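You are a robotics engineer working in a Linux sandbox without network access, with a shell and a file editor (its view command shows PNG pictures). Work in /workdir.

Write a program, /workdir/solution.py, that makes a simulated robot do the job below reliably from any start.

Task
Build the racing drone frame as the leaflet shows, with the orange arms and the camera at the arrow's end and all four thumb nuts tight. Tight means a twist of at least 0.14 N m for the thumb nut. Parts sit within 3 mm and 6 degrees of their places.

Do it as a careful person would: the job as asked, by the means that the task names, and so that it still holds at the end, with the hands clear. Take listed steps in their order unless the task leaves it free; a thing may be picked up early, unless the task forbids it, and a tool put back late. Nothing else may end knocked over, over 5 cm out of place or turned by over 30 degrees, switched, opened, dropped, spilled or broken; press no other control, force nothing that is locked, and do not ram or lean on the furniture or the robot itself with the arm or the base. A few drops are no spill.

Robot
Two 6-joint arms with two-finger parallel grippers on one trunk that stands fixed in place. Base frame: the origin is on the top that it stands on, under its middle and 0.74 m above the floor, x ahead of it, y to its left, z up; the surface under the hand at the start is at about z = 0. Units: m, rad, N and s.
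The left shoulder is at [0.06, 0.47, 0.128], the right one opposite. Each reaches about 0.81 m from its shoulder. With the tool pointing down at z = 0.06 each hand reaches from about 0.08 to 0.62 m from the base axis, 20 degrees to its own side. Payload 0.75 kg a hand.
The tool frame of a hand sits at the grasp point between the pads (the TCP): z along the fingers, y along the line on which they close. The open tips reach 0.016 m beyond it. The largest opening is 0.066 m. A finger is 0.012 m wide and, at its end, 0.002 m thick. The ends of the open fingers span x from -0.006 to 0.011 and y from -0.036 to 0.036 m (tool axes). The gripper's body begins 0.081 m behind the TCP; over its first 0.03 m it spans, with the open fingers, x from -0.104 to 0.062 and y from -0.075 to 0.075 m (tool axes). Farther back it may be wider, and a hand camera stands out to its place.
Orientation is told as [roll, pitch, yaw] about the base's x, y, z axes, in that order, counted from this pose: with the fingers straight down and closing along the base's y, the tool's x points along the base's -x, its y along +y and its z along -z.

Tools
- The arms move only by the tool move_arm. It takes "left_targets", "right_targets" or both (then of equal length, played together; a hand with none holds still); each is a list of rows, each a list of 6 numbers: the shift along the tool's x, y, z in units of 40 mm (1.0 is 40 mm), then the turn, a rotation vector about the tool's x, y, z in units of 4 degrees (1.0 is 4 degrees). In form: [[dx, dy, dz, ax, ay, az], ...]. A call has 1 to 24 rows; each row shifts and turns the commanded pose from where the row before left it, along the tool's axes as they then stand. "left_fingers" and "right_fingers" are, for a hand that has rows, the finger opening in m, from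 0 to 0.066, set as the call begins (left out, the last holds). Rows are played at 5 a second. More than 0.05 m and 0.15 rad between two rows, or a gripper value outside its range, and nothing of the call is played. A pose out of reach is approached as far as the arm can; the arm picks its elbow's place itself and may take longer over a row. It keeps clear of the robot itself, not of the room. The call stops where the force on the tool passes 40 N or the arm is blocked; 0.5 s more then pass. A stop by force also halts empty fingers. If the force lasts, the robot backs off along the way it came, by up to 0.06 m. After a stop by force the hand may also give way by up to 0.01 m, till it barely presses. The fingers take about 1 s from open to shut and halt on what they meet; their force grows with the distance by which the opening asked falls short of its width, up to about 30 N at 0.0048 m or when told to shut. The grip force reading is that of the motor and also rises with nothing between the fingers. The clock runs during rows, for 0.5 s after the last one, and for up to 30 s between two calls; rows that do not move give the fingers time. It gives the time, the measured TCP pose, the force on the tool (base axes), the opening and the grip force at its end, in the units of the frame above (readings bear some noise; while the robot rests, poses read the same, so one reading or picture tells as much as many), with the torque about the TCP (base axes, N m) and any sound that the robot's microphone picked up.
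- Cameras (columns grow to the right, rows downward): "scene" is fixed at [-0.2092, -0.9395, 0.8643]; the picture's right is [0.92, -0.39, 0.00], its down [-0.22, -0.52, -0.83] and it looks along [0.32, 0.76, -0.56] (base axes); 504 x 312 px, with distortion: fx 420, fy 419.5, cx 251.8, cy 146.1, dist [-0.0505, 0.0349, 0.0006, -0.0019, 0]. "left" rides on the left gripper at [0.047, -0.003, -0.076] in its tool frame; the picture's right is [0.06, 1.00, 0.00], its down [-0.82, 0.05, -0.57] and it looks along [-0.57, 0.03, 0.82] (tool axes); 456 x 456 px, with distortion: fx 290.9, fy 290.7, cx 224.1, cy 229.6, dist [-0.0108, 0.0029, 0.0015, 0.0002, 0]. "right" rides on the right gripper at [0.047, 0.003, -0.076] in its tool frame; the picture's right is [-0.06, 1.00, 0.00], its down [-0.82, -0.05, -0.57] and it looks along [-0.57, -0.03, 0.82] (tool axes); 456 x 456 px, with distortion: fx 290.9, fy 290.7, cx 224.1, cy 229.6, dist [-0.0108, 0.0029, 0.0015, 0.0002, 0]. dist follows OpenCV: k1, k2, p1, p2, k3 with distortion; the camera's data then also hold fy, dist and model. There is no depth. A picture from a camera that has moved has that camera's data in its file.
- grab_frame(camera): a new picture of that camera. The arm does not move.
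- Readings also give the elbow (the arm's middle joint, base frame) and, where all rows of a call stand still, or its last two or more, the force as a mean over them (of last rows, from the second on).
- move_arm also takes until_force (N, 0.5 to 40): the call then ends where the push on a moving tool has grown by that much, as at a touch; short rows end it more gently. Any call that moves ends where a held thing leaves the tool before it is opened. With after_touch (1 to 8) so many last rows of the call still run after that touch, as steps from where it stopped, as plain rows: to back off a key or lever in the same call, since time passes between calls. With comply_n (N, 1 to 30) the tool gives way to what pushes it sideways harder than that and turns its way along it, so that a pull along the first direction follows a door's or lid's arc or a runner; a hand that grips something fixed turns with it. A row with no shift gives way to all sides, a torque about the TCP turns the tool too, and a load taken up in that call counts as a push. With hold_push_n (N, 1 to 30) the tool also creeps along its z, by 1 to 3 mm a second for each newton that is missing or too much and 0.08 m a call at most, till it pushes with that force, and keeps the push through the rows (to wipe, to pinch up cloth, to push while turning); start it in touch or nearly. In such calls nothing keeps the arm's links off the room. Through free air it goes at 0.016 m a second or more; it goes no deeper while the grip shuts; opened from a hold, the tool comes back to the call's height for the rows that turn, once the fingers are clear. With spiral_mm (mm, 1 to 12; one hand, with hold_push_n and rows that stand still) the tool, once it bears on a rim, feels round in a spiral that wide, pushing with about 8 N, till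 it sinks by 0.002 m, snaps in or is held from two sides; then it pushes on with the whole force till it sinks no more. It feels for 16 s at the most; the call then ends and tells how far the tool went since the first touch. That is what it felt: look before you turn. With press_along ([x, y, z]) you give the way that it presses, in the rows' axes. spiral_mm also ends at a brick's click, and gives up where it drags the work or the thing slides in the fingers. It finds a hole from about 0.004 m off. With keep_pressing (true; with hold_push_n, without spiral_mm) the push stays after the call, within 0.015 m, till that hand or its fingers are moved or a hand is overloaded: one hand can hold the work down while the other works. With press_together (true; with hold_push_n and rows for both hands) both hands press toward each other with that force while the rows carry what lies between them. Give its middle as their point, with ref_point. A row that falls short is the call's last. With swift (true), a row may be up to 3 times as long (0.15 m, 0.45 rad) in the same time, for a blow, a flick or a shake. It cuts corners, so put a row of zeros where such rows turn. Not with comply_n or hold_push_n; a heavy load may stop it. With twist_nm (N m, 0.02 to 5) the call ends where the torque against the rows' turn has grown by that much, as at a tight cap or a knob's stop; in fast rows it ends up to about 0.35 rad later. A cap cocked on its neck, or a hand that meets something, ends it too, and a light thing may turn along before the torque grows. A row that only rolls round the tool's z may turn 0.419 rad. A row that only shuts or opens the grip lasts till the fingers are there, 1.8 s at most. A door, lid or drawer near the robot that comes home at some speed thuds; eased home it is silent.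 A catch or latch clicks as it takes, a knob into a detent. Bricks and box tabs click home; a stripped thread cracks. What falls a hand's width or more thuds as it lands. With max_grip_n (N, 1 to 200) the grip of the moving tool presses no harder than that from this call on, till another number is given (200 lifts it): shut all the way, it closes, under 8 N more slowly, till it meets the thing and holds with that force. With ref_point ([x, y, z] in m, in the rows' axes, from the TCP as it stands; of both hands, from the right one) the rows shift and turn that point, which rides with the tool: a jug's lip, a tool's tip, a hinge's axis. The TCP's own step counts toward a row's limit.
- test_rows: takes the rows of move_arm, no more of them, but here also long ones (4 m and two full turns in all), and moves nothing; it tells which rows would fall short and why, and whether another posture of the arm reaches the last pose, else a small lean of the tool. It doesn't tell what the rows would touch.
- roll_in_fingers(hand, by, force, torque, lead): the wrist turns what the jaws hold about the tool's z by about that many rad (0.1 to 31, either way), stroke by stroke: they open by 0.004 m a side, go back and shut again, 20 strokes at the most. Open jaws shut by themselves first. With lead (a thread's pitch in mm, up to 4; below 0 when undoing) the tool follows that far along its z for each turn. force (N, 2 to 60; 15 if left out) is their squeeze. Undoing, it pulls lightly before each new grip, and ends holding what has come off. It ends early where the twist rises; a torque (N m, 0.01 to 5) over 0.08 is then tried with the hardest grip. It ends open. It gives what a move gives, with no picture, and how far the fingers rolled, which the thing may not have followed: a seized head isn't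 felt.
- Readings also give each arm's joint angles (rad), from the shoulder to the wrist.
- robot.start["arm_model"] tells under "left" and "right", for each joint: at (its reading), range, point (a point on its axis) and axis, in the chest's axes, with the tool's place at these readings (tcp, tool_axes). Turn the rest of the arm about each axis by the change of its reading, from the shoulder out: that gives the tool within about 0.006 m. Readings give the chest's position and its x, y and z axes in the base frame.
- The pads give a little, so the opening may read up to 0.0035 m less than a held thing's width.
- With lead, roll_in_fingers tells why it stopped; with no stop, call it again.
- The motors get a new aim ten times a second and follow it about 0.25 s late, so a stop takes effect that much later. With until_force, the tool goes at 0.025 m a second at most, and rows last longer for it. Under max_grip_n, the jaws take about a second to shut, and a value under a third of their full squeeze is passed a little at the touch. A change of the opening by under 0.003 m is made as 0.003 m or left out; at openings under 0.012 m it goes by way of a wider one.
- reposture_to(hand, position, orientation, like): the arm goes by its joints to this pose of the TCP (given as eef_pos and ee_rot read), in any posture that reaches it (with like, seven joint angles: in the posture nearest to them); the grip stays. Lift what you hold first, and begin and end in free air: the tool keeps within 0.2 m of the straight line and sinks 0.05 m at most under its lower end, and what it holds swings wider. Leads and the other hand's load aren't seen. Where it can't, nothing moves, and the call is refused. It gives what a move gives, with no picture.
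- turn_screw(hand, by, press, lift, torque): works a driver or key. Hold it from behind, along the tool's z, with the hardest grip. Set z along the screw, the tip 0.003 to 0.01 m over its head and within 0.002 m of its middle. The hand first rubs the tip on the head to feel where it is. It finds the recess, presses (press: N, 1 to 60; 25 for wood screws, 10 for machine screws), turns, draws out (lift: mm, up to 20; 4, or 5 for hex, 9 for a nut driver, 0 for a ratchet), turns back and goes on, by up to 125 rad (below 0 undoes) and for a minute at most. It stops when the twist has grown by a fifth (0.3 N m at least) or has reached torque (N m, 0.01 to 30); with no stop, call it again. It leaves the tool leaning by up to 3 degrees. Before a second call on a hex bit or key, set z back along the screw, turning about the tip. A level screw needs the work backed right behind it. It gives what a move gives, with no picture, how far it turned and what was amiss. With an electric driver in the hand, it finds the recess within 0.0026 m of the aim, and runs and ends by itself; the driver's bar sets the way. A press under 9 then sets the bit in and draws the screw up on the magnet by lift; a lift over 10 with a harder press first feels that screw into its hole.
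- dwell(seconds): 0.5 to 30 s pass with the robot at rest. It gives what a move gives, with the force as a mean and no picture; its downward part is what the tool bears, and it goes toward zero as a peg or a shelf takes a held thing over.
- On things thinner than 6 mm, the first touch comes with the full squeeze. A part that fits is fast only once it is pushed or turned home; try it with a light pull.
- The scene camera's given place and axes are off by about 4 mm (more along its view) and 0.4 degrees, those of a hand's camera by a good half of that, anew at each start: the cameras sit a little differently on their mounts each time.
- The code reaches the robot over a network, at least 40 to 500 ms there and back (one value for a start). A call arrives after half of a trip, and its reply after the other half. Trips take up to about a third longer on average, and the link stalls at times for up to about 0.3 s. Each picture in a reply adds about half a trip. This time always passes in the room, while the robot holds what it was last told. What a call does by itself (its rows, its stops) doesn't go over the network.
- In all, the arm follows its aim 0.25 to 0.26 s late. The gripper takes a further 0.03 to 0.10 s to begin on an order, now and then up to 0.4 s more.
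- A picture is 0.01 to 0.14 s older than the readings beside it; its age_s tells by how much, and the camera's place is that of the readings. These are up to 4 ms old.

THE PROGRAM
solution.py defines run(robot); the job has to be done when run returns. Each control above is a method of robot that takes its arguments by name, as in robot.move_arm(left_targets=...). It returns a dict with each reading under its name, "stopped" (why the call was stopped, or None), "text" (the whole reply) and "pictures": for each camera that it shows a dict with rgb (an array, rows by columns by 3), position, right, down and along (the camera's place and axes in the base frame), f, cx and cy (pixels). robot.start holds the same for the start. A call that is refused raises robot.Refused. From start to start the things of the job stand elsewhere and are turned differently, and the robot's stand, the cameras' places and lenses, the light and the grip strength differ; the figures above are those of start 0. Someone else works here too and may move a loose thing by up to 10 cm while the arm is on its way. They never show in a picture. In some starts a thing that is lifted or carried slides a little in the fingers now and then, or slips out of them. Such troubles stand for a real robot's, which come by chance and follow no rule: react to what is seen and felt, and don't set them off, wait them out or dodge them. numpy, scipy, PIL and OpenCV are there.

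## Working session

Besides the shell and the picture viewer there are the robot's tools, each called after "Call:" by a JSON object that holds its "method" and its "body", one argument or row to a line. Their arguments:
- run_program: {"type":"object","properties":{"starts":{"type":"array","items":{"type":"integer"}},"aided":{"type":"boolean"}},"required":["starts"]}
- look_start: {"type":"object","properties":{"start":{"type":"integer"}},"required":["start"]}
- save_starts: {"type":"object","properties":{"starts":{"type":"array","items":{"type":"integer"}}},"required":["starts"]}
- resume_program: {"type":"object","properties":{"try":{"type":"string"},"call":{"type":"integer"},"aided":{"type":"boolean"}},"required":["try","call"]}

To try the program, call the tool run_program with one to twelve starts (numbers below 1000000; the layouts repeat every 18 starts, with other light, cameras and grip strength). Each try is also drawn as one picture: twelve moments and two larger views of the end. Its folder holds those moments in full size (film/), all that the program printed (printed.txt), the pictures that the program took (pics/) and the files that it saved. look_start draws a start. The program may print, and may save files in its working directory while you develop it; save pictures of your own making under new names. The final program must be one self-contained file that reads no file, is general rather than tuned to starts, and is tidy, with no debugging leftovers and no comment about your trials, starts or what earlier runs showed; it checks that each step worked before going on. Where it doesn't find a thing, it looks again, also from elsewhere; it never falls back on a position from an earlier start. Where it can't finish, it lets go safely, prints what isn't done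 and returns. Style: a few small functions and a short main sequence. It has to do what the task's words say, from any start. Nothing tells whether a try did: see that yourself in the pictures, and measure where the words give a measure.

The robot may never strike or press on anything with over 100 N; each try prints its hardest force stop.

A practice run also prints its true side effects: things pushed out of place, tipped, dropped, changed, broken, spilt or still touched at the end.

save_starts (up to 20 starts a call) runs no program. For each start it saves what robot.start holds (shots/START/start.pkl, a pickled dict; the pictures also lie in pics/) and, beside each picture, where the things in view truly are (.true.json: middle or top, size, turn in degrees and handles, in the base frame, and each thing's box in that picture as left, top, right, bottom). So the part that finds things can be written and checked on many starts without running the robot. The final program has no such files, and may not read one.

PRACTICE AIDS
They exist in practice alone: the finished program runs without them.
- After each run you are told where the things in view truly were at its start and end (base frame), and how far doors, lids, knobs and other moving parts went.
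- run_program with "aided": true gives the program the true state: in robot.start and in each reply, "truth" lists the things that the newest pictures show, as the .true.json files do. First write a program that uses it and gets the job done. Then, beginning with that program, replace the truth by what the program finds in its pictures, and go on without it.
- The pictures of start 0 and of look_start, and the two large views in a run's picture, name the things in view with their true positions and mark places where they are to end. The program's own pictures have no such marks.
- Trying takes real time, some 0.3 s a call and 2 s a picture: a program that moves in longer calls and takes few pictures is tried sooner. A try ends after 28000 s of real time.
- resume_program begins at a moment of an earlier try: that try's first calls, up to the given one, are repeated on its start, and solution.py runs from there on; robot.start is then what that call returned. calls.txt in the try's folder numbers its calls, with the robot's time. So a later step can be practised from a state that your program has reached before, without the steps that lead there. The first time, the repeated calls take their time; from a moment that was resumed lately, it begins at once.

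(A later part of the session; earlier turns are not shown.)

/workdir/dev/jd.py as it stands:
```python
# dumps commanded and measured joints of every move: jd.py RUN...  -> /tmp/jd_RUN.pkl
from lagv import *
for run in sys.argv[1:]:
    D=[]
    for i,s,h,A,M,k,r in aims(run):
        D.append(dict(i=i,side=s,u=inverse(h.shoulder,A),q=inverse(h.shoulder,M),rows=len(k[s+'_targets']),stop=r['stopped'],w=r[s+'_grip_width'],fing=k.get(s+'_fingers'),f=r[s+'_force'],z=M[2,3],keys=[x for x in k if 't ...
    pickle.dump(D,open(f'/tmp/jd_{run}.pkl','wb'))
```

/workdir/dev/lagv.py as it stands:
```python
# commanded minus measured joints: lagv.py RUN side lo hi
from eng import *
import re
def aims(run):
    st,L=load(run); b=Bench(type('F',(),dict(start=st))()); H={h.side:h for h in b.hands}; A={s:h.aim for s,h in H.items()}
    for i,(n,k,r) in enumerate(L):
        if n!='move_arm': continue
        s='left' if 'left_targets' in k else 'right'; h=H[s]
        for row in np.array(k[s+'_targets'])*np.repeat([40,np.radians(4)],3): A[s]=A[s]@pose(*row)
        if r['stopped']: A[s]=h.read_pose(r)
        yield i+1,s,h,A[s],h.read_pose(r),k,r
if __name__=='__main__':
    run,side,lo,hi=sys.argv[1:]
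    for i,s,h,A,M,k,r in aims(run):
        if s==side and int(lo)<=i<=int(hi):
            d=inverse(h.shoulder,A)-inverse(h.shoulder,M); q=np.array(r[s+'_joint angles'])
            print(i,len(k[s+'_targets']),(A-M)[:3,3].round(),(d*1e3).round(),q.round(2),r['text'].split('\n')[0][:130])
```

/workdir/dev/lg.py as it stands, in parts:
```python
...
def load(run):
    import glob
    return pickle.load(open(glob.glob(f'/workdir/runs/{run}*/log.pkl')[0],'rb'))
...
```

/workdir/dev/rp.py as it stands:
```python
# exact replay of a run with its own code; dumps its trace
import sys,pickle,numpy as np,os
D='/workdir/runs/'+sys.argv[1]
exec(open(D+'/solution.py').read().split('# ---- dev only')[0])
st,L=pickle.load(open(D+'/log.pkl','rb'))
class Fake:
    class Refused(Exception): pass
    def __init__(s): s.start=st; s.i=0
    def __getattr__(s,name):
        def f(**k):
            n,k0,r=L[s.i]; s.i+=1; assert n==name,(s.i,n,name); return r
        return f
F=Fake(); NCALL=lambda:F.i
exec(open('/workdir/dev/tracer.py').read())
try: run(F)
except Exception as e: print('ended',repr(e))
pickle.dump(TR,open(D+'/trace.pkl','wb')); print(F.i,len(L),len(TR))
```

Call:
{"method": "run_program", "body": {
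  "starts": [124,125,131,132,133,134,135,136,137,138,139,140],
  "aided": true
}}

```text
start 124: the program ran to its end; ended at 676 s after 475 calls; force stops 0; side effects: none; picture: runs/026_start124/film.png
truly, at the start (base frame, m): bottom plate middle [0.445, -0.218, 0.025], turned 157.0 degrees; motor arm middle [0.19, 0.146, 0.021], turned 116.0 degrees; motor arm middle [0.319, 0.255, 0.021], turned -105.0 degrees; motor arm middle [0.39, 0.252, 0.021], turned -90.0 degrees; motor arm middle [0.455, 0.22, 0.021], turned 78.0 degrees; camera deck middle [0.401, -0.036, 0.011], turned -37.0 degrees; top plate middle [0.211, -0.02, 0.008], turned -60.0 degrees; spacer middle [0.176, -0.418, 0.012], turned -36.0 degrees; spacer middle [0.316, -0.14, 0.012], turned 153.0 degrees; spacer middle [0.468, -0.361, 0.012], turned 93.0 degrees; spacer middle [0.14, -0.256, 0.012], turned 77.0 degrees; thumb nut middle [0.079, -0.214, 0.007], turned -154.0 degrees; thumb nut middle [0.293, -0.329, 0.007], turned -129.0 degrees; thumb nut middle [0.329, -0.186, 0.007], turned -129.0 degrees; thumb nut middle [0.306, -0.282, 0.007], turned -104.0 degrees; push-on propeller middle [0.303, -0.435, 0.008], turned -95.0 degrees
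truly, at the end (base frame, m): bottom plate middle [0.22, 0.0, 0.025], turned 92.0 degrees; motor arm middle [0.261, -0.057, 0.023], turned -46.0 degrees; motor arm middle [0.26, 0.056, 0.023], turned 44.0 degrees; motor arm middle [0.149, -0.059, 0.023], turned -134.0 degrees; motor arm middle [0.146, 0.054, 0.023], turned 137.0 degrees; camera deck middle [0.213, 0.0, 0.024], turned 92.0 degrees; top plate middle [0.22, -0.173, 0.008], turned -45.0 degrees; spacer middle [0.162, -0.414, 0.012], turned -17.0 degrees; spacer middle [0.237, -0.031, 0.028], turned -21.0 degrees; spacer middle [0.173, -0.033, 0.028], turned -138.0 degrees; spacer middle [0.235, 0.033, 0.028], turned 87.0 degrees; thumb nut middle [0.079, -0.214, 0.007], turned -154.0 degrees; thumb nut middle [0.293, -0.329, 0.007], turned -129.0 degrees; thumb nut middle [0.329, -0.186, 0.007], turned -129.0 degrees; thumb nut middle [0.306, -0.282, 0.007], turned -104.0 degrees; push-on propeller middle [0.303, -0.435, 0.008], turned -95.0 degrees
Trying again: the fingers do not get to their place.
Trying again: the fingers do not get to their place.
Trying again: the fingers do not get to their place.
Trying again: the fingers do not get to their place.
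Trying again: the fingers do not get to their place.
Trying again: the fingers do not get to their place.
Trying again: the fingers do not get to their place.
Trying again: the fingers do not get to their place.
Giving up: too many setbacks. Not done: fit the spacer, fit the top plate, fit the thumb nut, slide the frame back, fit the thumb nut, slide the frame back, fit the thumb nut, slide the frame back, fit the thumb nut, slide the frame back, tighten the first nut, tighten the next nut, tighten the next nut, tighten the next nut.
calls 475 pics 124 real 1344 cpu 149

start 125: the program ran to its end; ended at 1568 s after 1140 calls; force stops 0; side effects: none; picture: runs/026_start125/film.png
truly, at the start (base frame, m): bottom plate middle [0.333, 0.083, 0.025], turned 122.0 degrees; motor arm middle [0.276, 0.236, 0.021], turned -106.0 degrees; motor arm middle [0.368, 0.289, 0.021], turned -103.0 degrees; motor arm middle [0.483, 0.268, 0.021], turned 96.0 degrees; camera deck middle [0.47, 0.111, 0.011], turned 177.0 degrees; top plate middle [0.247, -0.125, 0.008], turned -137.0 degrees; spacer middle [0.485, -0.009, 0.012], turned -10.0 degrees; spacer middle [0.436, -0.103, 0.012], turned -87.0 degrees; spacer middle [0.288, -0.244, 0.012], turned -105.0 degrees; spacer middle [0.279, -0.012, 0.012], turned -137.0 degrees; thumb nut middle [0.118, -0.188, 0.007], turned -104.0 degrees; thumb nut middle [0.44, -0.176, 0.007], turned -91.0 degrees; thumb nut middle [0.427, -0.269, 0.007], turned -88.0 degrees; thumb nut middle [0.369, -0.122, 0.007], turned 13.0 degrees; racing frame leaflet middle [0.63, -0.008, 0.133], turned -90.0 degrees; push-on propeller middle [0.303, -0.385, 0.008], turned -95.0 degrees
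truly, at the end (base frame, m): bottom plate middle [0.229, 0.014, 0.025], turned 79.0 degrees; motor arm middle [0.259, -0.047, 0.023], turned -54.0 degrees; motor arm middle [0.148, -0.027, 0.023], turned -145.0 degrees; motor arm middle [0.168, 0.082, 0.023], turned 126.0 degrees; camera deck middle [0.222, 0.016, 0.024], turned 79.0 degrees; spacer middle [0.188, 0.055, 0.028], turned -79.0 degrees; propeller duct middle [0.286, -0.5, 0.013], turned -90.0 degrees; push-on propeller middle [0.245, -0.385, 0.008], turned -84.0 degrees; push-on propeller middle [0.303, -0.385, 0.008], turned -95.0 degrees; push-on propeller middle [0.361, -0.385, 0.008], turned -98.0 degrees; propeller duct middle [0.414, -0.5, 0.013], turned -90.0 degrees; push-on propeller middle [0.419, -0.385, 0.008], turned -86.0 degrees; video antenna middle [0.48, -0.385, 0.023], turned -90.0 degrees; video plug middle [0.245, 0.709, 0.007], turned -90.0 degrees; ducted drone frame middle [0.365, -0.685, 0.016], turned -90.0 degrees
Trying again: the spacer is not where it should be.
The frame is built and its four thumb nuts are tight.
calls 1140 pics 249 real 3765 cpu 222

start 131: the program ran to its end; ended at 1338 s after 1085 calls; force stops 0; side effects: none; picture: runs/026_start131/film.png
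truly, at the start (base frame, m): bottom plate middle [0.284, 0.022, 0.025], turned 83.0 degrees; motor arm middle [0.133, 0.198, 0.021], turned 113.0 degrees; motor arm middle [0.225, 0.205, 0.021], turned -102.0 degrees; motor arm middle [0.318, 0.258, 0.021], turned -83.0 degrees; motor arm middle [0.394, 0.159, 0.021], turned 99.0 degrees; camera deck middle [0.228, -0.128, 0.011], turned -116.0 degrees; top plate middle [0.043, -0.235, 0.008], turned 0.0 degrees; spacer middle [0.343, -0.186, 0.012], turned 76.0 degrees; spacer middle [0.137, -0.084, 0.012], turned 161.0 degrees; spacer middle [0.39, -0.127, 0.012], turned -71.0 degrees; spacer middle [0.115, -0.15, 0.012], turned 62.0 degrees; thumb nut middle [0.315, -0.261, 0.007], turned -112.0 degrees; thumb nut middle [0.164, -0.268, 0.007], turned -112.0 degrees; thumb nut middle [0.227, -0.227, 0.007], turned -98.0 degrees; thumb nut middle [0.36, -0.235, 0.007], turned -130.0 degrees; racing frame leaflet middle [0.535, 0.032, 0.133], turned -89.0 degrees
truly, at the end (base frame, m): bottom plate middle [0.219, 0.018, 0.025], turned 81.0 degrees; motor arm middle [0.251, -0.043, 0.023], turned -52.0 degrees; motor arm middle [0.267, 0.067, 0.023], turned 37.0 degrees; motor arm middle [0.14, -0.027, 0.023], turned -142.0 degrees; motor arm middle [0.156, 0.084, 0.023], turned 127.0 degrees; camera deck middle [0.212, 0.019, 0.024], turned 82.0 degrees; top plate middle [0.203, 0.02, 0.048], turned -8.0 degrees; spacer middle [0.176, 0.057, 0.028], turned -143.0 degrees; thumb nut middle [0.167, -0.007, 0.049], turned -100.0 degrees; thumb nut middle [0.239, 0.047, 0.049], turned 97.0 degrees; thumb nut middle [0.23, -0.016, 0.049], turned 77.0 degrees; thumb nut middle [0.176, 0.057, 0.049], turned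 10.0 degrees; push-on propeller middle [0.253, -0.435, 0.008], turned -95.0 degrees; push-on propeller middle [0.311, -0.435, 0.008], turned -98.0 degrees; propeller duct middle [0.236, -0.55, 0.013], turned -90.0 degrees; push-on propeller middle [0.195, -0.435, 0.008], turned -84.0 degrees
Trying again: stopped in row 5 (right hand): the held thing left the tool; the commanded pose is now the measured one.
The frame is built and its four thumb nuts are tight.
calls 1085 pics 234 real 3437 cpu 197

start 132: the program ran to its end; ended at 1349 s after 1073 calls; force stops 0; side effects: none; picture: runs/026_start132/film.png
truly, at the start (base frame, m): bottom plate middle [0.373, 0.173, 0.025], turned 14.0 degrees; motor arm middle [0.226, 0.241, 0.021], turned 72.0 degrees; motor arm middle [0.317, 0.365, 0.021], turned -74.0 degrees; motor arm middle [0.397, 0.377, 0.021], turned -100.0 degrees; motor arm middle [0.469, 0.336, 0.021], turned 77.0 degrees; camera deck middle [0.415, -0.065, 0.011], turned -7.0 degrees; top plate middle [0.191, 0.014, 0.008], turned 41.0 degrees; spacer middle [0.308, -0.157, 0.012], turned -19.0 degrees; spacer middle [0.3, 0.001, 0.012], turned 83.0 degrees; spacer middle [0.491, -0.032, 0.012], turned -21.0 degrees; spacer middle [0.371, -0.22, 0.012], turned 160.0 degrees; thumb nut middle [0.269, -0.192, 0.007], turned 46.0 degrees; thumb nut middle [0.326, -0.202, 0.007], turned -82.0 degrees; thumb nut middle [0.489, -0.165, 0.007], turned -117.0 degrees; thumb nut middle [0.317, -0.081, 0.007], turned -51.0 degrees; racing frame leaflet middle [0.629, 0.13, 0.133], turned -89.0 degrees
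truly, at the end (base frame, m): bottom plate middle [0.197, -0.016, 0.025], turned -1.0 degrees; motor arm middle [0.141, -0.055, 0.023], turned -136.0 degrees; motor arm middle [0.254, -0.056, 0.023], turned -45.0 degrees; motor arm middle [0.142, 0.057, 0.023], turned 134.0 degrees; motor arm middle [0.255, 0.055, 0.023], turned 44.0 degrees; camera deck middle [0.198, -0.008, 0.024], turned 0.0 degrees; top plate middle [0.198, 0.0, 0.048], turned -90.0 degrees; thumb nut middle [0.229, -0.032, 0.049], turned -107.0 degrees; thumb nut middle [0.165, -0.031, 0.049], turned -80.0 degrees; thumb nut middle [0.23, 0.032, 0.049], turned 107.0 degrees; thumb nut middle [0.166, 0.033, 0.049], turned -166.0 degrees; propeller duct middle [0.286, -0.45, 0.013], turned -90.0 degrees; push-on propeller middle [0.245, -0.335, 0.008], turned -84.0 degrees; push-on propeller middle [0.303, -0.335, 0.008], turned -95.0 degrees; propeller duct middle [0.414, -0.45, 0.013], turned -90.0 degrees; push-on propeller middle [0.361, -0.335, 0.008], turned -98.0 degrees
The frame is built and its four thumb nuts are tight.
calls 1073 pics 237 real 3402 cpu 209

start 133: the program ran to its end; ended at 1749 s after 1003 calls; force stops 0; side effects: none; picture: runs/026_start133/film.png
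truly, at the start (base frame, m): bottom plate middle [0.155, 0.257, 0.025], turned 89.0 degrees; motor arm middle [0.261, 0.386, 0.021], turned 88.0 degrees; motor arm middle [0.332, 0.396, 0.021], turned -95.0 degrees; motor arm middle [0.395, 0.483, 0.021], turned -81.0 degrees; motor arm middle [0.431, 0.342, 0.021], turned 117.0 degrees; camera deck middle [0.368, 0.049, 0.011], turned -119.0 degrees; top plate middle [0.295, 0.197, 0.008], turned -66.0 degrees; spacer middle [0.411, -0.083, 0.012], turned -161.0 degrees; spacer middle [0.407, 0.198, 0.012], turned 142.0 degrees; spacer middle [0.513, -0.054, 0.012], turned -48.0 degrees; spacer middle [0.507, -0.109, 0.012], turned -135.0 degrees; thumb nut middle [0.152, -0.039, 0.007], turned -95.0 degrees; thumb nut middle [0.26, -0.136, 0.007], turned -69.0 degrees; thumb nut middle [0.244, -0.094, 0.007], turned -75.0 degrees; thumb nut middle [0.375, -0.082, 0.007], turned 6.0 degrees; ducted drone frame middle [0.365, -0.535, 0.016], turned -90.0 degrees
truly, at the end (base frame, m): bottom plate middle [0.205, -0.003, 0.025], turned 84.0 degrees; motor arm middle [0.251, 0.047, 0.023], turned 38.0 degrees; motor arm middle [0.239, -0.063, 0.023], turned -50.0 degrees; motor arm middle [0.127, -0.052, 0.023], turned -140.0 degrees; motor arm middle [0.139, 0.06, 0.023], turned 129.0 degrees; camera deck middle [0.198, -0.002, 0.024], turned 84.0 degrees; top plate middle [0.189, -0.001, 0.048], turned 174.0 degrees; thumb nut middle [0.224, 0.027, 0.049], turned 55.0 degrees; thumb nut middle [0.217, -0.037, 0.049], turned -102.0 degrees; thumb nut middle [0.154, -0.03, 0.049], turned -2.0 degrees; thumb nut middle [0.16, 0.034, 0.049], turned 172.0 degrees; propeller duct middle [0.286, -0.35, 0.013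], turned -90.0 degrees; ducted drone frame middle [0.365, -0.535, 0.016], turned -90.0 degrees; propeller duct middle [0.414, -0.35, 0.013], turned -90.0 degrees; push-on propeller middle [0.245, -0.235, 0.008], turned -84.0 degrees; push-on propeller middle [0.303, -0.235, 0.008], turned -95.0 degrees
Trying again: the thumb nut is not where it should be.
Giving up: the bottom plate is not to be found. Not done: tighten the next nut, tighten the next nut, tighten the next nut.
calls 1003 pics 249 real 3673 cpu 237

start 134: the program ran to its end; ended at 1365 s after 1089 calls; force stops 0; side effects: none; picture: runs/026_start134/film.png
truly, at the start (base frame, m): bottom plate middle [0.18, -0.051, 0.025], turned 56.0 degrees; motor arm middle [0.127, 0.187, 0.021], turned 101.0 degrees; motor arm middle [0.217, 0.249, 0.021], turned -65.0 degrees; motor arm middle [0.333, 0.261, 0.021], turned -65.0 degrees; motor arm middle [0.42, 0.207, 0.021], turned 86.0 degrees; camera deck middle [0.268, -0.2, 0.011], turned 81.0 degrees; top plate middle [0.325, 0.053, 0.008], turned 84.0 degrees; spacer middle [0.302, -0.019, 0.012], turned 53.0 degrees; spacer middle [0.337, -0.089, 0.012], turned 179.0 degrees; spacer middle [0.057, -0.088, 0.012], turned -152.0 degrees; spacer middle [0.437, -0.284, 0.012], turned -143.0 degrees; thumb nut middle [0.122, -0.224, 0.007], turned -84.0 degrees; thumb nut middle [0.238, -0.353, 0.007], turned -95.0 degrees; thumb nut middle [0.208, -0.285, 0.007], turned -62.0 degrees; thumb nut middle [0.317, -0.324, 0.007], turned -114.0 degrees; racing frame leaflet middle [0.577, -0.003, 0.133], turned -90.0 degrees
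truly, at the end (base frame, m): bottom plate middle [0.221, -0.006, 0.025], turned 83.0 degrees; motor arm middle [0.255, -0.067, 0.023], turned -52.0 degrees; motor arm middle [0.267, 0.046, 0.023], turned 40.0 degrees; motor arm middle [0.143, -0.053, 0.023], turned -142.0 degrees; motor arm middle [0.157, 0.058, 0.023], turned 128.0 degrees; camera deck middle [0.215, -0.005, 0.024], turned 83.0 degrees; top plate middle [0.205, -0.004, 0.048], turned -6.0 degrees; spacer middle [0.241, 0.024, 0.028], turned -95.0 degrees; thumb nut middle [0.17, -0.033, 0.049], turned -5.0 degrees; thumb nut middle [0.241, 0.024, 0.049], turned 174.0 degrees; thumb nut middle [0.233, -0.04, 0.049], turned -151.0 degrees; thumb nut middle [0.177, 0.031, 0.049], turned -67.0 degrees; push-on propeller middle [0.253, -0.435, 0.008], turned -95.0 degrees; push-on propeller middle [0.195, -0.435, 0.008], turned -84.0 degrees; push-on propeller middle [0.311, -0.435, 0.008], turned -98.0 degrees; propeller duct middle [0.236, -0.55, 0.013], turned -90.0 degrees
The frame is built and its four thumb nuts are tight.
calls 1089 pics 240 real 3385 cpu 197

start 135: the program ran to its end; ended at 1582 s after 1083 calls; force stops 0; side effects: none; picture: runs/026_start135/film.png
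truly, at the start (base frame, m): bottom plate middle [0.276, 0.148, 0.025], turned -85.0 degrees; motor arm middle [0.217, 0.287, 0.021], turned 70.0 degrees; motor arm middle [0.312, 0.329, 0.021], turned -102.0 degrees; motor arm middle [0.39, 0.229, 0.021], turned -97.0 degrees; motor arm middle [0.464, 0.319, 0.021], turned 109.0 degrees; camera deck middle [0.415, 0.088, 0.011], turned 92.0 degrees; top plate middle [0.327, -0.071, 0.008], turned 143.0 degrees; spacer middle [0.493, -0.137, 0.012], turned -1.0 degrees; spacer middle [0.308, -0.282, 0.012], turned -148.0 degrees; spacer middle [0.244, -0.139, 0.012], turned -29.0 degrees; spacer middle [0.107, -0.166, 0.012], turned -153.0 degrees; thumb nut middle [0.356, -0.182, 0.007], turned -69.0 degrees; thumb nut middle [0.203, -0.273, 0.007], turned -99.0 degrees; thumb nut middle [0.424, -0.156, 0.007], turned -81.0 degrees; thumb nut middle [0.303, -0.166, 0.007], turned -70.0 degrees; racing frame leaflet middle [0.623, 0.125, 0.133], turned -90.0 degrees
truly, at the end (base frame, m): bottom plate middle [0.2, 0.022, 0.025], turned -96.0 degrees; motor arm middle [0.153, -0.03, 0.023], turned -142.0 degrees; motor arm middle [0.166, 0.081, 0.023], turned 129.0 degrees; motor arm middle [0.278, 0.069, 0.023], turned 39.0 degrees; motor arm middle [0.266, -0.042, 0.023], turned -50.0 degrees; camera deck middle [0.206, 0.021, 0.024], turned -96.0 degrees; top plate middle [0.216, 0.02, 0.048], turned 174.0 degrees; spacer middle [0.244, -0.015, 0.028], turned 153.0 degrees; spacer middle [0.251, 0.048, 0.028], turned -25.0 degrees; thumb nut middle [0.251, 0.048, 0.049], turned 145.0 degrees; thumb nut middle [0.18, -0.008, 0.049], turned 59.0 degrees; thumb nut middle [0.244, -0.015, 0.049], turned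 153.0 degrees; thumb nut middle [0.187, 0.055, 0.049], turned -33.0 degrees; propeller duct middle [0.286, -0.5, 0.013], turned -90.0 degrees; push-on propeller middle [0.245, -0.385, 0.008], turned -84.0 degrees; push-on propeller middle [0.303, -0.385, 0.008], turned -95.0 degrees
The frame is built and its four thumb nuts are tight.
calls 1083 pics 231 real 3905 cpu 201

start 136: the program ran to its end; ended at 1816 s after 1247 calls; force stops 0; side effects: none; picture: runs/026_start136/film.png
truly, at the start (base frame, m): bottom plate middle [0.422, 0.137, 0.025], turned 127.0 degrees; motor arm middle [0.164, 0.306, 0.021], turned 106.0 degrees; motor arm middle [0.249, 0.297, 0.021], turned -74.0 degrees; motor arm middle [0.386, 0.422, 0.021], turned -101.0 degrees; motor arm middle [0.49, 0.353, 0.021], turned 85.0 degrees; camera deck middle [0.447, -0.066, 0.011], turned 24.0 degrees; top plate middle [0.199, 0.073, 0.008], turned 123.0 degrees; spacer middle [0.302, 0.017, 0.012], turned -168.0 degrees; spacer middle [0.304, -0.03, 0.012], turned 47.0 degrees; spacer middle [0.45, -0.207, 0.012], turned -93.0 degrees; spacer middle [0.28, 0.085, 0.012], turned -79.0 degrees; thumb nut middle [0.209, -0.151, 0.007], turned 39.0 degrees; thumb nut middle [0.31, -0.073, 0.007], turned -119.0 degrees; thumb nut middle [0.252, -0.176, 0.007], turned -87.0 degrees; thumb nut middle [0.547, -0.102, 0.007], turned -90.0 degrees; racing frame leaflet middle [0.628, 0.184, 0.133], turned -89.0 degrees
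truly, at the end (base frame, m): bottom plate middle [0.217, 0.006, 0.025], turned 84.0 degrees; motor arm middle [0.251, -0.053, 0.023], turned -50.0 degrees; motor arm middle [0.264, 0.056, 0.023], turned 36.0 degrees; motor arm middle [0.139, -0.042, 0.023], turned -141.0 degrees; motor arm middle [0.151, 0.069, 0.023], turned 129.0 degrees; camera deck middle [0.21, 0.006, 0.024], turned 84.0 degrees; top plate middle [0.201, 0.008, 0.048], turned 84.0 degrees; spacer middle [0.166, -0.021, 0.028], turned 39.0 degrees; spacer middle [0.23, -0.028, 0.028], turned -117.0 degrees; spacer middle [0.173, 0.043, 0.028], turned 107.0 degrees; thumb nut middle [0.229, -0.027, 0.049], turned -109.0 degrees; thumb nut middle [0.166, -0.021, 0.049], turned -179.0 degrees; thumb nut middle [0.236, 0.036, 0.049], turned 114.0 degrees; thumb nut middle [0.173, 0.043, 0.049], turned 174.0 degrees; propeller duct middle [0.286, -0.4, 0.013], turned -90.0 degrees; ducted drone frame middle [0.365, -0.585, 0.016], turned -90.0 degrees
Trying again: the spacer is not where it should be.
Trying again: the white arm is not where it should be.
The frame is built and its four thumb nuts are tight.
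calls 1247 pics 273 real 4123 cpu 251

start 137: the program ran to its end; ended at 1419 s after 1049 calls; force stops 0; side effects: none; picture: runs/026_start137/film.png
truly, at the start (base frame, m): bottom plate middle [0.376, 0.178, 0.025], turned 113.0 degrees; motor arm middle [0.197, 0.315, 0.021], turned 108.0 degrees; motor arm middle [0.269, 0.376, 0.021], turned -97.0 degrees; motor arm middle [0.35, 0.384, 0.021], turned -101.0 degrees; motor arm middle [0.445, 0.4, 0.021], turned 121.0 degrees; camera deck middle [0.309, -0.053, 0.011], turned -166.0 degrees; top plate middle [0.201, 0.101, 0.008], turned -136.0 degrees; spacer middle [0.404, 0.072, 0.012], turned 115.0 degrees; spacer middle [0.185, -0.278, 0.012], turned -70.0 degrees; spacer middle [0.462, 0.081, 0.012], turned -150.0 degrees; spacer middle [0.474, 0.122, 0.012], turned 67.0 degrees; thumb nut middle [0.193, -0.056, 0.007], turned 96.0 degrees; thumb nut middle [0.25, -0.165, 0.007], turned -95.0 degrees; thumb nut middle [0.428, -0.108, 0.007], turned -73.0 degrees; thumb nut middle [0.494, -0.115, 0.007], turned -71.0 degrees; push-on propeller middle [0.303, -0.285, 0.008], turned -95.0 degrees
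truly, at the end (base frame, m): bottom plate middle [0.216, 0.005, 0.025], turned 77.0 degrees; motor arm middle [0.243, -0.058, 0.023], turned -56.0 degrees; motor arm middle [0.266, 0.053, 0.023], turned 35.0 degrees; motor arm middle [0.133, -0.033, 0.023], turned -148.0 degrees; motor arm middle [0.157, 0.075, 0.023], turned 124.0 degrees; camera deck middle [0.209, 0.006, 0.024], turned 77.0 degrees; top plate middle [0.2, 0.009, 0.048], turned 167.0 degrees; spacer middle [0.239, 0.033, 0.028], turned -58.0 degrees; thumb nut middle [0.224, -0.029, 0.049], turned 59.0 degrees; thumb nut middle [0.238, 0.033, 0.049], turned -138.0 degrees; thumb nut middle [0.162, -0.015, 0.049], turned -179.0 degrees; thumb nut middle [0.176, 0.047, 0.049], turned -104.0 degrees; propeller duct middle [0.286, -0.4, 0.013], turned -90.0 degrees; ducted drone frame middle [0.365, -0.585, 0.016], turned -90.0 degrees; propeller duct middle [0.414, -0.4, 0.013], turned -90.0 degrees; push-on propeller middle [0.245, -0.285, 0.008], turned -84.0 degrees
Trying again: the camera deck is not where it should be.
The frame is built and its four thumb nuts are tight.
calls 1049 pics 229 real 3500 cpu 212

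start 138: the program ran to its end; ended at 1942 s after 1160 calls; force stops 0; side effects: none; picture: runs/026_start138/film.png
truly, at the start (base frame, m): bottom plate middle [0.307, 0.092, 0.025], turned 35.0 degrees; motor arm middle [0.135, 0.289, 0.021], turned 119.0 degrees; motor arm middle [0.237, 0.332, 0.021], turned -84.0 degrees; motor arm middle [0.339, 0.339, 0.021], turned -89.0 degrees; motor arm middle [0.411, 0.32, 0.021], turned 81.0 degrees; camera deck middle [0.299, -0.095, 0.011], turned -92.0 degrees; top plate middle [0.175, -0.035, 0.008], turned 9.0 degrees; spacer middle [0.434, 0.15, 0.012], turned 58.0 degrees; spacer middle [0.417, -0.053, 0.012], turned 119.0 degrees; spacer middle [0.516, -0.314, 0.012], turned -137.0 degrees; spacer middle [0.212, -0.143, 0.012], turned -28.0 degrees; thumb nut middle [0.288, -0.309, 0.007], turned 8.0 degrees; thumb nut middle [0.165, -0.276, 0.007], turned -133.0 degrees; thumb nut middle [0.281, -0.203, 0.007], turned -116.0 degrees; thumb nut middle [0.376, -0.183, 0.007], turned 122.0 degrees; racing frame leaflet middle [0.562, 0.049, 0.133], turned -89.0 degrees
truly, at the end (base frame, m): bottom plate middle [0.21, -0.002, 0.025], turned -5.0 degrees; motor arm middle [0.151, -0.038, 0.023], turned -139.0 degrees; motor arm middle [0.263, -0.046, 0.023], turned -48.0 degrees; motor arm middle [0.272, 0.065, 0.023], turned 40.0 degrees; motor arm middle [0.16, 0.074, 0.023], turned 131.0 degrees; camera deck middle [0.21, 0.005, 0.024], turned -5.0 degrees; top plate middle [0.211, 0.014, 0.048], turned 176.0 degrees; spacer middle [0.246, 0.043, 0.028], turned -4.0 degrees; spacer middle [0.182, 0.048, 0.028], turned 84.0 degrees; thumb nut middle [0.177, -0.015, 0.049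], turned 174.0 degrees; thumb nut middle [0.24, -0.021, 0.049], turned 58.0 degrees; thumb nut middle [0.182, 0.048, 0.049], turned -138.0 degrees; thumb nut middle [0.246, 0.043, 0.049], turned 104.0 degrees; propeller duct middle [0.236, -0.5, 0.013], turned -90.0 degrees; push-on propeller middle [0.253, -0.385, 0.008], turned -95.0 degrees; push-on propeller middle [0.311, -0.385, 0.008], turned -98.0 degrees
Trying again: the white arm does not go down to its seat.
The frame is built and its four thumb nuts are tight.
calls 1160 pics 253 real 4271 cpu 209

start 139: the program ran to its end; ended at 1443 s after 1149 calls; force stops 0; side effects: none; picture: runs/026_start139/film.png
truly, at the start (base frame, m): bottom plate middle [0.363, 0.095, 0.025], turned 99.0 degrees; motor arm middle [0.109, 0.305, 0.021], turned 124.0 degrees; motor arm middle [0.233, 0.409, 0.021], turned -85.0 degrees; motor arm middle [0.299, 0.425, 0.021], turned -78.0 degrees; motor arm middle [0.364, 0.274, 0.021], turned 62.0 degrees; camera deck middle [0.324, -0.041, 0.011], turned -78.0 degrees; top plate middle [0.179, 0.001, 0.008], turned -10.0 degrees; spacer middle [0.207, 0.123, 0.012], turned -115.0 degrees; spacer middle [0.355, -0.136, 0.012], turned 103.0 degrees; spacer middle [0.069, -0.089, 0.012], turned -72.0 degrees; spacer middle [0.222, 0.267, 0.012], turned -119.0 degrees; thumb nut middle [0.212, -0.16, 0.007], turned -4.0 degrees; thumb nut middle [0.182, -0.117, 0.007], turned -140.0 degrees; thumb nut middle [0.281, -0.138, 0.007], turned -55.0 degrees; thumb nut middle [0.319, -0.205, 0.007], turned -35.0 degrees; video antenna middle [0.43, -0.285, 0.023], turned -90.0 degrees
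truly, at the end (base frame, m): bottom plate middle [0.235, 0.021, 0.025], turned 87.0 degrees; motor arm middle [0.272, -0.037, 0.023], turned -47.0 degrees; motor arm middle [0.278, 0.074, 0.023], turned 42.0 degrees; motor arm middle [0.16, -0.031, 0.023], turned -138.0 degrees; motor arm middle [0.166, 0.081, 0.023], turned 132.0 degrees; camera deck middle [0.228, 0.022, 0.024], turned 87.0 degrees; top plate middle [0.219, 0.021, 0.048], turned -93.0 degrees; spacer middle [0.252, 0.052, 0.028], turned -31.0 degrees; thumb nut middle [0.252, 0.052, 0.049], turned 43.0 degrees; thumb nut middle [0.185, -0.008, 0.049], turned 19.0 degrees; thumb nut middle [0.188, 0.055, 0.049], turned 1.0 degrees; thumb nut middle [0.249, -0.012, 0.049], turned -42.0 degrees; propeller duct middle [0.236, -0.4, 0.013], turned -90.0 degrees; propeller duct middle [0.364, -0.4, 0.013], turned -90.0 degrees; ducted drone frame middle [0.315, -0.585, 0.016], turned -90.0 degrees; push-on propeller middle [0.253, -0.285, 0.008], turned -95.0 degrees
The frame is built and its four thumb nuts are tight.
calls 1149 pics 243 real 3768 cpu 220

start 140: the program ran to its end; ended at 1608 s after 1083 calls; force stops 0; side effects: none; picture: runs/026_start140/film.png
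truly, at the start (base frame, m): bottom plate middle [0.375, 0.022, 0.025], turned 155.0 degrees; motor arm middle [0.117, 0.232, 0.021], turned 118.0 degrees; motor arm middle [0.233, 0.22, 0.021], turned -80.0 degrees; motor arm middle [0.337, 0.203, 0.021], turned -98.0 degrees; motor arm middle [0.427, 0.261, 0.021], turned 90.0 degrees; camera deck middle [0.194, 0.072, 0.011], turned 124.0 degrees; top plate middle [0.202, -0.15, 0.008], turned -108.0 degrees; spacer middle [0.5, -0.196, 0.012], turned 137.0 degrees; spacer middle [0.187, -0.269, 0.012], turned 161.0 degrees; spacer middle [0.182, -0.022, 0.012], turned 142.0 degrees; spacer middle [0.112, -0.148, 0.012], turned 133.0 degrees; thumb nut middle [0.089, -0.188, 0.007], turned -72.0 degrees; thumb nut middle [0.323, -0.142, 0.007], turned -101.0 degrees; thumb nut middle [0.235, -0.255, 0.007], turned -111.0 degrees; thumb nut middle [0.286, -0.268, 0.007], turned -109.0 degrees; racing frame leaflet middle [0.57, 0.134, 0.133], turned -88.0 degrees
truly, at the end (base frame, m): bottom plate middle [0.204, 0.022, 0.025], turned 179.0 degrees; motor arm middle [0.261, 0.061, 0.023], turned 45.0 degrees; motor arm middle [0.149, 0.063, 0.023], turned 134.0 degrees; motor arm middle [0.259, -0.051, 0.023], turned -46.0 degrees; motor arm middle [0.148, -0.049, 0.023], turned -135.0 degrees; camera deck middle [0.204, 0.015, 0.024], turned 179.0 degrees; top plate middle [0.204, 0.006, 0.048], turned 180.0 degrees; thumb nut middle [0.237, 0.038, 0.049], turned 1.0 degrees; thumb nut middle [0.172, -0.026, 0.049], turned 173.0 degrees; thumb nut middle [0.173, 0.038, 0.049], turned 27.0 degrees; thumb nut middle [0.236, -0.026, 0.049], turned 30.0 degrees; propeller duct middle [0.236, -0.5, 0.013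], turned -90.0 degrees; push-on propeller middle [0.253, -0.385, 0.008], turned -95.0 degrees; push-on propeller middle [0.195, -0.385, 0.008], turned -84.0 degrees; push-on propeller middle [0.311, -0.385, 0.008], turned -98.0 degrees; propeller duct middle [0.364, -0.5, 0.013], turned -90.0 degrees
The frame is built and its four thumb nuts are tight.
calls 1083 pics 235 real 3858 cpu 203
```

```bash
cd /workdir/dev; export OMP_NUM_THREADS=1 OPENBLAS_NUM_THREADS=1; grep "> pick\|settle" ../runs/026_start124/events.txt | tail -17 | cut -c1-175; python jd.py 026_start124; python - <<'E'
import pickle,numpy as np
np.set_printoptions(suppress=True,linewidth=200,precision=2)
D=pickle.load(open('/tmp/jd_026_start124.pkl','rb'))
for d in D:
    if 337<=d['i']<=362: print(d['i'],d['u'],d['q'],round(d['z']),d['text'][:20],d['text'][60:160])
E
```

```text
 320      settle 2 1.091 [-0.6 -0.3 -0.8] [-0.01 -0.   -0.  ]
 344 > pick  plan(spacer#8 right at (177.9 -417.4 -0.0|-0.00 -0.00 -0.13) grasp (-8.6 0.0 22.8|0.00 2.42 0.00) goal (220.0 -300.0 0.0|0.00 0.00 2.36))
 360      settle 9 7.029 [-0.5  0.6 -7. ] [ 0.01 -0.    0.02]
 362 > pick  plan(spacer#8 right at (178.1 -417.5 0.0|-0.00 0.00 -1.89) grasp (4.5 0.0 25.2|-0.00 -2.79 -0.00) goal (220.0 -300.0 0.0|0.00 0.00 0.00))
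 376      settle 9 10.316 [ 0.1 10.1 -2.1] [ 0.2   0.03 -0.3 ]
 378 > pick  plan(spacer#8 right at (178.1 -417.9 0.0|0.00 0.00 0.42) grasp (4.5 0.0 25.2|-0.00 -2.79 -0.00) goal (220.0 -300.0 0.0|0.00 0.00 0.00))
 392      settle 9 26.619 [ -2.5   7.4 -25.4] [ 0.07 -0.03 -0.11]
 394 > pick  plan(spacer#8 right at (164.1 -414.2 0.1|0.00 -0.00 0.12) grasp (8.6 0.0 22.8|-0.00 -2.42 -0.00) goal (145.0 -275.0 0.0|0.00 0.00 1.57))
 408      settle 9 26.124 [  6.7   1.3 -25.2] [-0.01  0.01  0.01]
 410 > pick  plan(spacer#8 right at (164.4 -413.8 0.1|0.00 -0.00 0.51) grasp (4.5 0.0 25.2|-0.00 -2.79 -0.00) goal (145.0 -275.0 0.0|0.00 0.00 0.00))
 424      settle 9 28.214 [ -5.    1.5 -27.7] [-0.01  0.01  0.01]
 426 > pick  plan(spacer#8 right at (163.5 -414.4 0.0|0.00 -0.00 0.50) grasp (8.6 0.0 22.8|-0.00 -2.42 -0.00) goal (145.0 -275.0 0.0|0.00 0.00 1.57))
 440      settle 9 25.852 [  6.4   3.1 -24.8] [ 0.    0.   -0.01]
 442 > pick  plan(spacer#8 right at (163.3 -414.5 0.0|0.00 -0.01 0.46) grasp (4.5 0.0 25.2|-0.00 -2.79 -0.00) goal (145.0 -275.0 0.0|0.00 0.00 0.00))
 456      settle 9 27.298 [ -4.1   3.2 -26.8] [-0.    0.01  0.01]
 458 > pick  plan(spacer#8 right at (163.5 -414.2 0.0|0.00 -0.01 0.46) grasp (4.5 0.0 25.2|-0.00 -2.79 -0.00) goal (145.0 -275.0 0.0|0.00 0.00 0.00))
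 472      settle 9 27.965 [ -4.6   3.5 -27.4] [ 0.    0.01 -0.  ]
337 [ 1.32  0.42  1.63  0.01  1.09 -2.67] [ 1.32  0.41  1.61 -0.01  1.11 -2.67] 47 time: 511.0 
338 [ 1.32  0.43  1.63  0.01  1.07 -2.67] [ 1.32  0.41  1.62 -0.01  1.09 -2.67] 44 time: 512.0 
339 [ 1.32  0.43  1.64  0.    1.07 -2.67] [ 1.32  0.41  1.62 -0.01  1.09 -2.67] 44 time: 512.9 
340 [ 1.32  0.44  1.64  0.    1.06 -2.67] [ 1.32  0.41  1.62 -0.01  1.08 -2.67] 43 time: 513.8 
342 [ 1.32  0.44  1.64  0.    1.06 -2.67] [ 1.32  0.41  1.62 -0.01  1.08 -2.67] 43 time: 516.6 
343 [ 1.32  0.32  1.56  0.01  1.2  -2.68] [ 1.32  0.36  1.57 -0.    1.2  -2.68] 85 time: 517.7 
345 [ 1.12  0.15  1.9  -0.04  1.42 -0.04] [ 1.12  0.17  1.88 -0.04  1.43 -0.05] 86 time: 525.5 
346 [ 0.78 -0.01  2.24 -0.15  1.6   2.9 ] [ 0.79 -0.    2.23 -0.15  1.6   2.9 ] 92 time: 531.0 
347 [ 0.79  0.06  2.26 -0.15  1.54  2.91] [ 0.79  0.04  2.25 -0.15  1.55  2.91] 76 time: 532.1 
349 [ 0.78  0.08  2.39 -0.18  1.4   2.9 ] [ 0.78  0.05  2.39 -0.18  1.4   2.9 ] 44 time: 534.0 
351 [ 0.85  0.08  2.48 -0.25  1.29  2.87] [ 0.84  0.06  2.46 -0.24  1.31  2.88] 28 time: 535.6 
352 [ 0.85  0.09  2.5  -0.26  1.26  2.87] [ 0.84  0.06  2.47 -0.24  1.31  2.88] 28 time: 536.5 
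353 [ 0.82  0.09  2.51 -0.25  1.25  2.87] [ 0.84  0.06  2.46 -0.24  1.31  2.88] 28 time: 537.4 
354 [ 0.81  0.09  2.52 -0.24  1.23  2.87] [ 0.84  0.06  2.47 -0.24  1.31  2.88] 28 time: 538.3 
355 [ 0.8   0.09  2.53 -0.24  1.22  2.87] [ 0.84  0.06  2.47 -0.24  1.31  2.88] 28 time: 539.2 
356 [ 0.78  0.09  2.54 -0.24  1.22  2.87] [ 0.84  0.06  2.47 -0.24  1.31  2.88] 28 time: 540.2 
357 [ 0.77  0.09  2.54 -0.23  1.22  2.87] [ 0.84  0.06  2.47 -0.24  1.31  2.88] 28 time: 541.1 
358 [ 0.76  0.09  2.54 -0.23  1.22  2.87] [ 0.84  0.06  2.47 -0.25  1.31  2.88] 28 time: 542.0 
359 [ 0.76  0.09  2.54 -0.23  1.22  2.87] [ 0.84  0.06  2.47 -0.25  1.31  2.88] 28 time: 542.9 
360 [ 0.76  0.1   2.54 -0.22  1.22  2.87] [ 0.84  0.06  2.47 -0.25  1.31  2.87] 28 time: 543.8 
361 [ 0.76  0.1   2.54 -0.22  1.22  2.87] [ 0.84  0.06  2.47 -0.25  1.31  2.88] 28 time: 545.0 
362 [ 0.83  0.03  2.37 -0.19  1.44  2.85] [ 0.91  0.05  2.3  -0.22  1.5   2.86] 66 time: 546.1 
```

```bash
cd /workdir/dev; export OMP_NUM_THREADS=1 OPENBLAS_NUM_THREADS=1; grep -n "> tighten" -A200 ../runs/026_start133/events.txt | cut -d- -f2- | cut -c1-130 | head -75
```

```text
0.03 0.070
 800 > grip_motor  right 2 0.070 (85.4 -0.2 26.4|-0.04 -2.64 -0.01)
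 804      SURPRISE white arm#4
 804      SURPRISE bottom plate#0
 804      see r white arm#4 0.826 moved 3.1 3.2 8.1|13 -28 -44
 806      see r white arm#4 0.839 moved 0.1 0.3 -0.1|-3 -2 -1
 809      settle 2 1.367 [ 0.1 -0.1  1.4] [-0. -0. -0.]
 810 > screw_down  left thumb nut#12 (109.2 -90.7 1.7|-0.02 -0.01 -2.31)
 821 < idle_torque = 0.027
 821 > grip_nut  left thumb nut#12 0.713
 824      SURPRISE orange arm#1
 824      SURPRISE bottom plate#0
 824      see l thumb nut#12 0.977 moved 0.1 -0.0 0.1|1 1 38
 827      settle 2 0.472 [0.2 0.1 0.4] [0.01 0.01 0.  ]
 835 < firm_stroke left thumb nut#12 1.163 0.027 = 0.058
 835 > grip_nut  left thumb nut#12 0.713
 838      see l thumb nut#12 0.954 moved -0.0 0.1 0.5|1 -1 -108
 840      settle 2 1.622 [-0.1 -0.2  1.6] [0.   0.01 0.  ]
 848 < firm_stroke left thumb nut#12 1.163 0.027 = 0.187
 848 > grip_nut  left thumb nut#12 0.713
 851      see l thumb nut#12 0.985 moved -0.2 -0.1 -0.4|5 -8 -4
 852      settle 1 1.155 [-0.4 -0.3  1. ] [0. 0. 0.]
 858 < firm_stroke left thumb nut#12 1.163 0.027 = 0.291
 863      see l bottom plate#0 0.815 moved -1.7 0.7 -3.0|6 6 -7
 863      SURPRISE orange arm#2
 863      see l thumb nut#12 0.945 moved 0.2 0.1 1.0|0 3 37
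 863 > straighten  2
 863 < swing_of 2 = 0.077
 863 > grip_motor  right 2 -0.005 (79.2 0.0 28.0|-3.14 0.00 0.00)
 868      see r white arm#4 0.776 moved -3.0 1.9 2.8|5 3 -4
 868      SURPRISE bottom plate#0
 870      see r white arm#4 0.664 moved -1.4 0.3 2.5|1 10 -11
 873      settle 2 0.996 [0.3 0.2 0.9] [ 0. -0. -0.]
 877      see r white arm#4 0.800 moved 0.6 -2.4 0.7|4 -5 -61
 877      SURPRISE bottom plate#0
 877      SURPRISE orange arm#2
 877      SURPRISE bottom plate#0
 877      SURPRISE thumb nut#12
 877      SURPRISE bottom plate#0
 877 < swing_of 2 = 0.033
 877 > grip_motor  right 2 -0.005 (79.2 0.0 28.0|-3.14 0.00 0.00)
 879      see r white arm#4 0.784 moved -3.2 -1.0 1.6|-3 -7 5
 881      see r white arm#4 0.626 moved -1.0 0.5 2.4|2 3 -2
 884      settle 2 1.420 [ 0.2 -0.8  1.2] [0. 0. 0.]
 888      see r white arm#4 0.806 moved 0.5 -1.5 -0.7|-0 -3 -22
 888 < swing_of 2 = 0.031
 888 > grip_motor  right 2 -0.005 (79.2 0.0 28.0|-3.14 0.00 0.00)
 890      see r white arm#4 0.772 moved 0.3 -0.1 0.9|1 -0 1
 892      see r white arm#4 0.698 moved -0.6 -0.2 1.7|-1 2 0
 894      settle 1 1.010 [-0.3  0.5  0.8] [ 0.  0. -0.]
 898      see r white arm#4 0.768 moved 0.9 -0.7 -0.6|0 -4 -32
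 898 < swing_of 0 = -0.028
0.028
 898 > grip_motor  left 0 -0.028 (87.1 0.1 25.3|0.02 -2.49 0.01)
 901      see l orange arm#1 0.919 moved 2.8 -1.6 5.2|-5 -3 7
 903      see l orange arm#1 0.937 moved 0.2 -0.5 0.8|0 -1 1
 905      settle 1 0.699 [-0.3 -0.1  0.6] [ 0. -0.  0.]
 906 > screw_down  right thumb nut#14 (295.1 81.8 3.3|0.00 -0.01 0.67)
 918 < idle_torque = 0.027
 918 > grip_nut  right thumb nut#14 0.163
 921      SURPRISE bottom plate#0
 921      see r thumb nut#14 0.712 moved -0.2 0.0 0.3|-1 -2 -38
 924      settle 2 0.870 [ 0.2 -0.2  0.8] [ 0.  0. -0.]
 932 < firm_stroke right thumb nut#14 0.613 0.027 = 0.061
 932 > grip_nut  right thumb nut#14 0.163
 935      see r thumb nut#14 0.764 moved -0.1 0.0 0.4|0 -4 19
 937      settle 2 1.969 [ 0.8 -0.2  1.8] [0.   0.   0.01]
 945 < firm_stroke right thumb nut#14 0.613 0.027 = 0.291
 945 > grip_nut  right thumb nut#14 0.163
 948      SURPRISE orange arm#2
 948      SURPRISE bottom plate#0
 948      see r thumb nut#14 0.429 moved -0.0 0.0 0.0|0 -0 -0
 948 ! grip_nut the thumb nut is not where it should be
 948 ! firm_stroke the thumb nut is not where it should be
 948 ! screw_down the thumb nut is not where it should be
```

```bash
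cd /workdir/dev; export OMP_NUM_THREADS=1 OPENBLAS_NUM_THREADS=1; (python rp.py 026_start138 > /tmp/rp1.txt 2>&1 &); python rp.py 026_start133 | tail -1; cat sn.py; cat sk.py; grep "seek" ../runs/026_start133/events.txt | head -5 | cut -c1-150
```

```text
1003 1003 1728
# overlays of the belief recorded in a run's trace: sn.py RUN n1,n2 [box]  (belief just before that picture; n+ = before the next)
from eng import *
import functools
from c2 import ticks
@functools.lru_cache(None)
def frame_shape(n): return Shape(bottom_plate()+[s for k,seat in STEPS[4:4+n] for s in placed(SHAPES[k].solids,seat)])
class Fake:
    def __init__(s,st): s.start=st
def restore(run,n):
    st,L=load(run); TR=pickle.load(open(glob.glob(f'/workdir/runs/{run}*/trace.pkl')[0],'rb')); r=Fake(st); b=Bench(r)
    O={p.at.start:p for p in b.parts}; O.update({h.side:h for h in b.hands}); O[None]=None
    m,ids,what,*a=next(e for e in TR if e[0]>=n-1 and e[2]=='watch'); s=a[-1]
    b.belief.covariance=s['cov'].copy()
    for k,v in s['hands'].items(): O[k].offset,O[k].drift,O[k].mount,O[k].joints=(x.copy() for x in v)
    b.parts=[p for p in b.parts if p.at.start in ids]; b.frame.shape=frame_shape(len(STEPS)+1-len(b.parts))
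    for k,(h,local,q) in s['parts'].items(): O[k].holder,O[k].local,O[k].quality=O[h],local.copy(),q; O[k].play=HELD if h else ON_TABLE
    for p in b.parts:
        if p.holder is b.frame and p.kind.endswith(('arm','nut')): b.fitted.append(p); p.play=ON_BOLT
    h=O[a[0]]; h.opening=next(1000*e[2][h.side+'_grip_width'] for e in L[m::-1] if h.side+'_grip_width' in e[2])
    r.grab_frame=lambda camera: L[m][2]
    return b,h,[O[i] for i in a[1]],h.view(),m+1
if __name__=='__main__':
    ims=[]; names=[]
    for n in sys.argv[2].split(','):
        b,h,parts,v,m=restore(sys.argv[1],int(n.strip('+')))
        if n.endswith('+'):
            try: b.watch(h,*parts)
            except Setback as e: print(e)
        near=list(dict.fromkeys([*parts,*b.in_sight(h,v,260)]))
        ims.append(ticks(v,[(p.shape,p.seen_from(h)[0]) for p in near],h.camera()[2,:3],(0,0,456,380),1.5)); names.append(n)
    sheet(ims,cols=2,names=names)
# replays search pictures with the present seek: sk.py RUN n_watch partindex lo hi
from sn import *
import copy
run,n,kind,lo,hi=sys.argv[1:6]
b,h,parts,v,m=restore(run,int(n)); st,L=load(run); H={h.side:h for h in b.hands}; r=h.robot
part=b.frame if kind=='frame' else parts[-1]; print(part.kind,m); part.holder,part.local,part.quality=None,part.pose(),0
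Bench.chart=lambda *a:None; ims=[]; names=[]
_c=Bench.candidates
def cands(*a):
    F=sorted(_c(*a),key=lambda f:-f[0])
    for f in F[:2]: print('     cand of %d: %.2f match %.2f'%(len(F),f[0],f[2].match),twist(f[1]).round(1).tolist())
    return F
Bench.candidates=cands
for i in range(m,int(hi)):
    name,k,rep=L[i]
    if name=='move_arm': H['left' if 'left_targets' in k else 'right'].take(rep)
    elif i>=int(lo):
        r.grab_frame=lambda camera: rep; h=H[k['camera']]; t0=time.time(); part.quality=0; b.seek(h)
        print(i+1,'%.1fs'%(time.time()-t0),'q %.2f'%part.quality,twist(part.pose()).round(2) if part.quality else '',[p.kind for p in b.lost() if p is not part])
        if part.quality or len(sys.argv)>6:
            v=h.view(); ims.append(ticks(v,[(part.shape,part.seen_from(h)[0])],h.camera()[2,:3],(0,0,456,380),1.0)); names.append(i+1)
        T=[t for t in rep['truth'] if kind in t['name'] and t['tilt']>3]
        if T: print('      truth',[(t['centre'],t['yaw'],t['tilt']) for t in T])
sheet(ims[:9],cols=3,names=names)
 955 seek left (198.6 5.8 195.7|-0.00 -2.88 0.01) lost: [bottom plate#0] found: []
 957 seek left (198.8 1.9 184.5|2.13 -2.06 0.26) lost: [bottom plate#0] found: []
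 960 seek left (198.4 3.1 190.1|-2.12 -2.05 -0.28) lost: [bottom plate#0] found: []
 963 seek left (178.7 60.5 251.3|1.88 -2.24 0.26) lost: [bottom plate#0] found: []
 966 seek right (176.9 -59.5 251.3|-1.88 -2.26 -0.26) lost: [bottom plate#0] found: []
```

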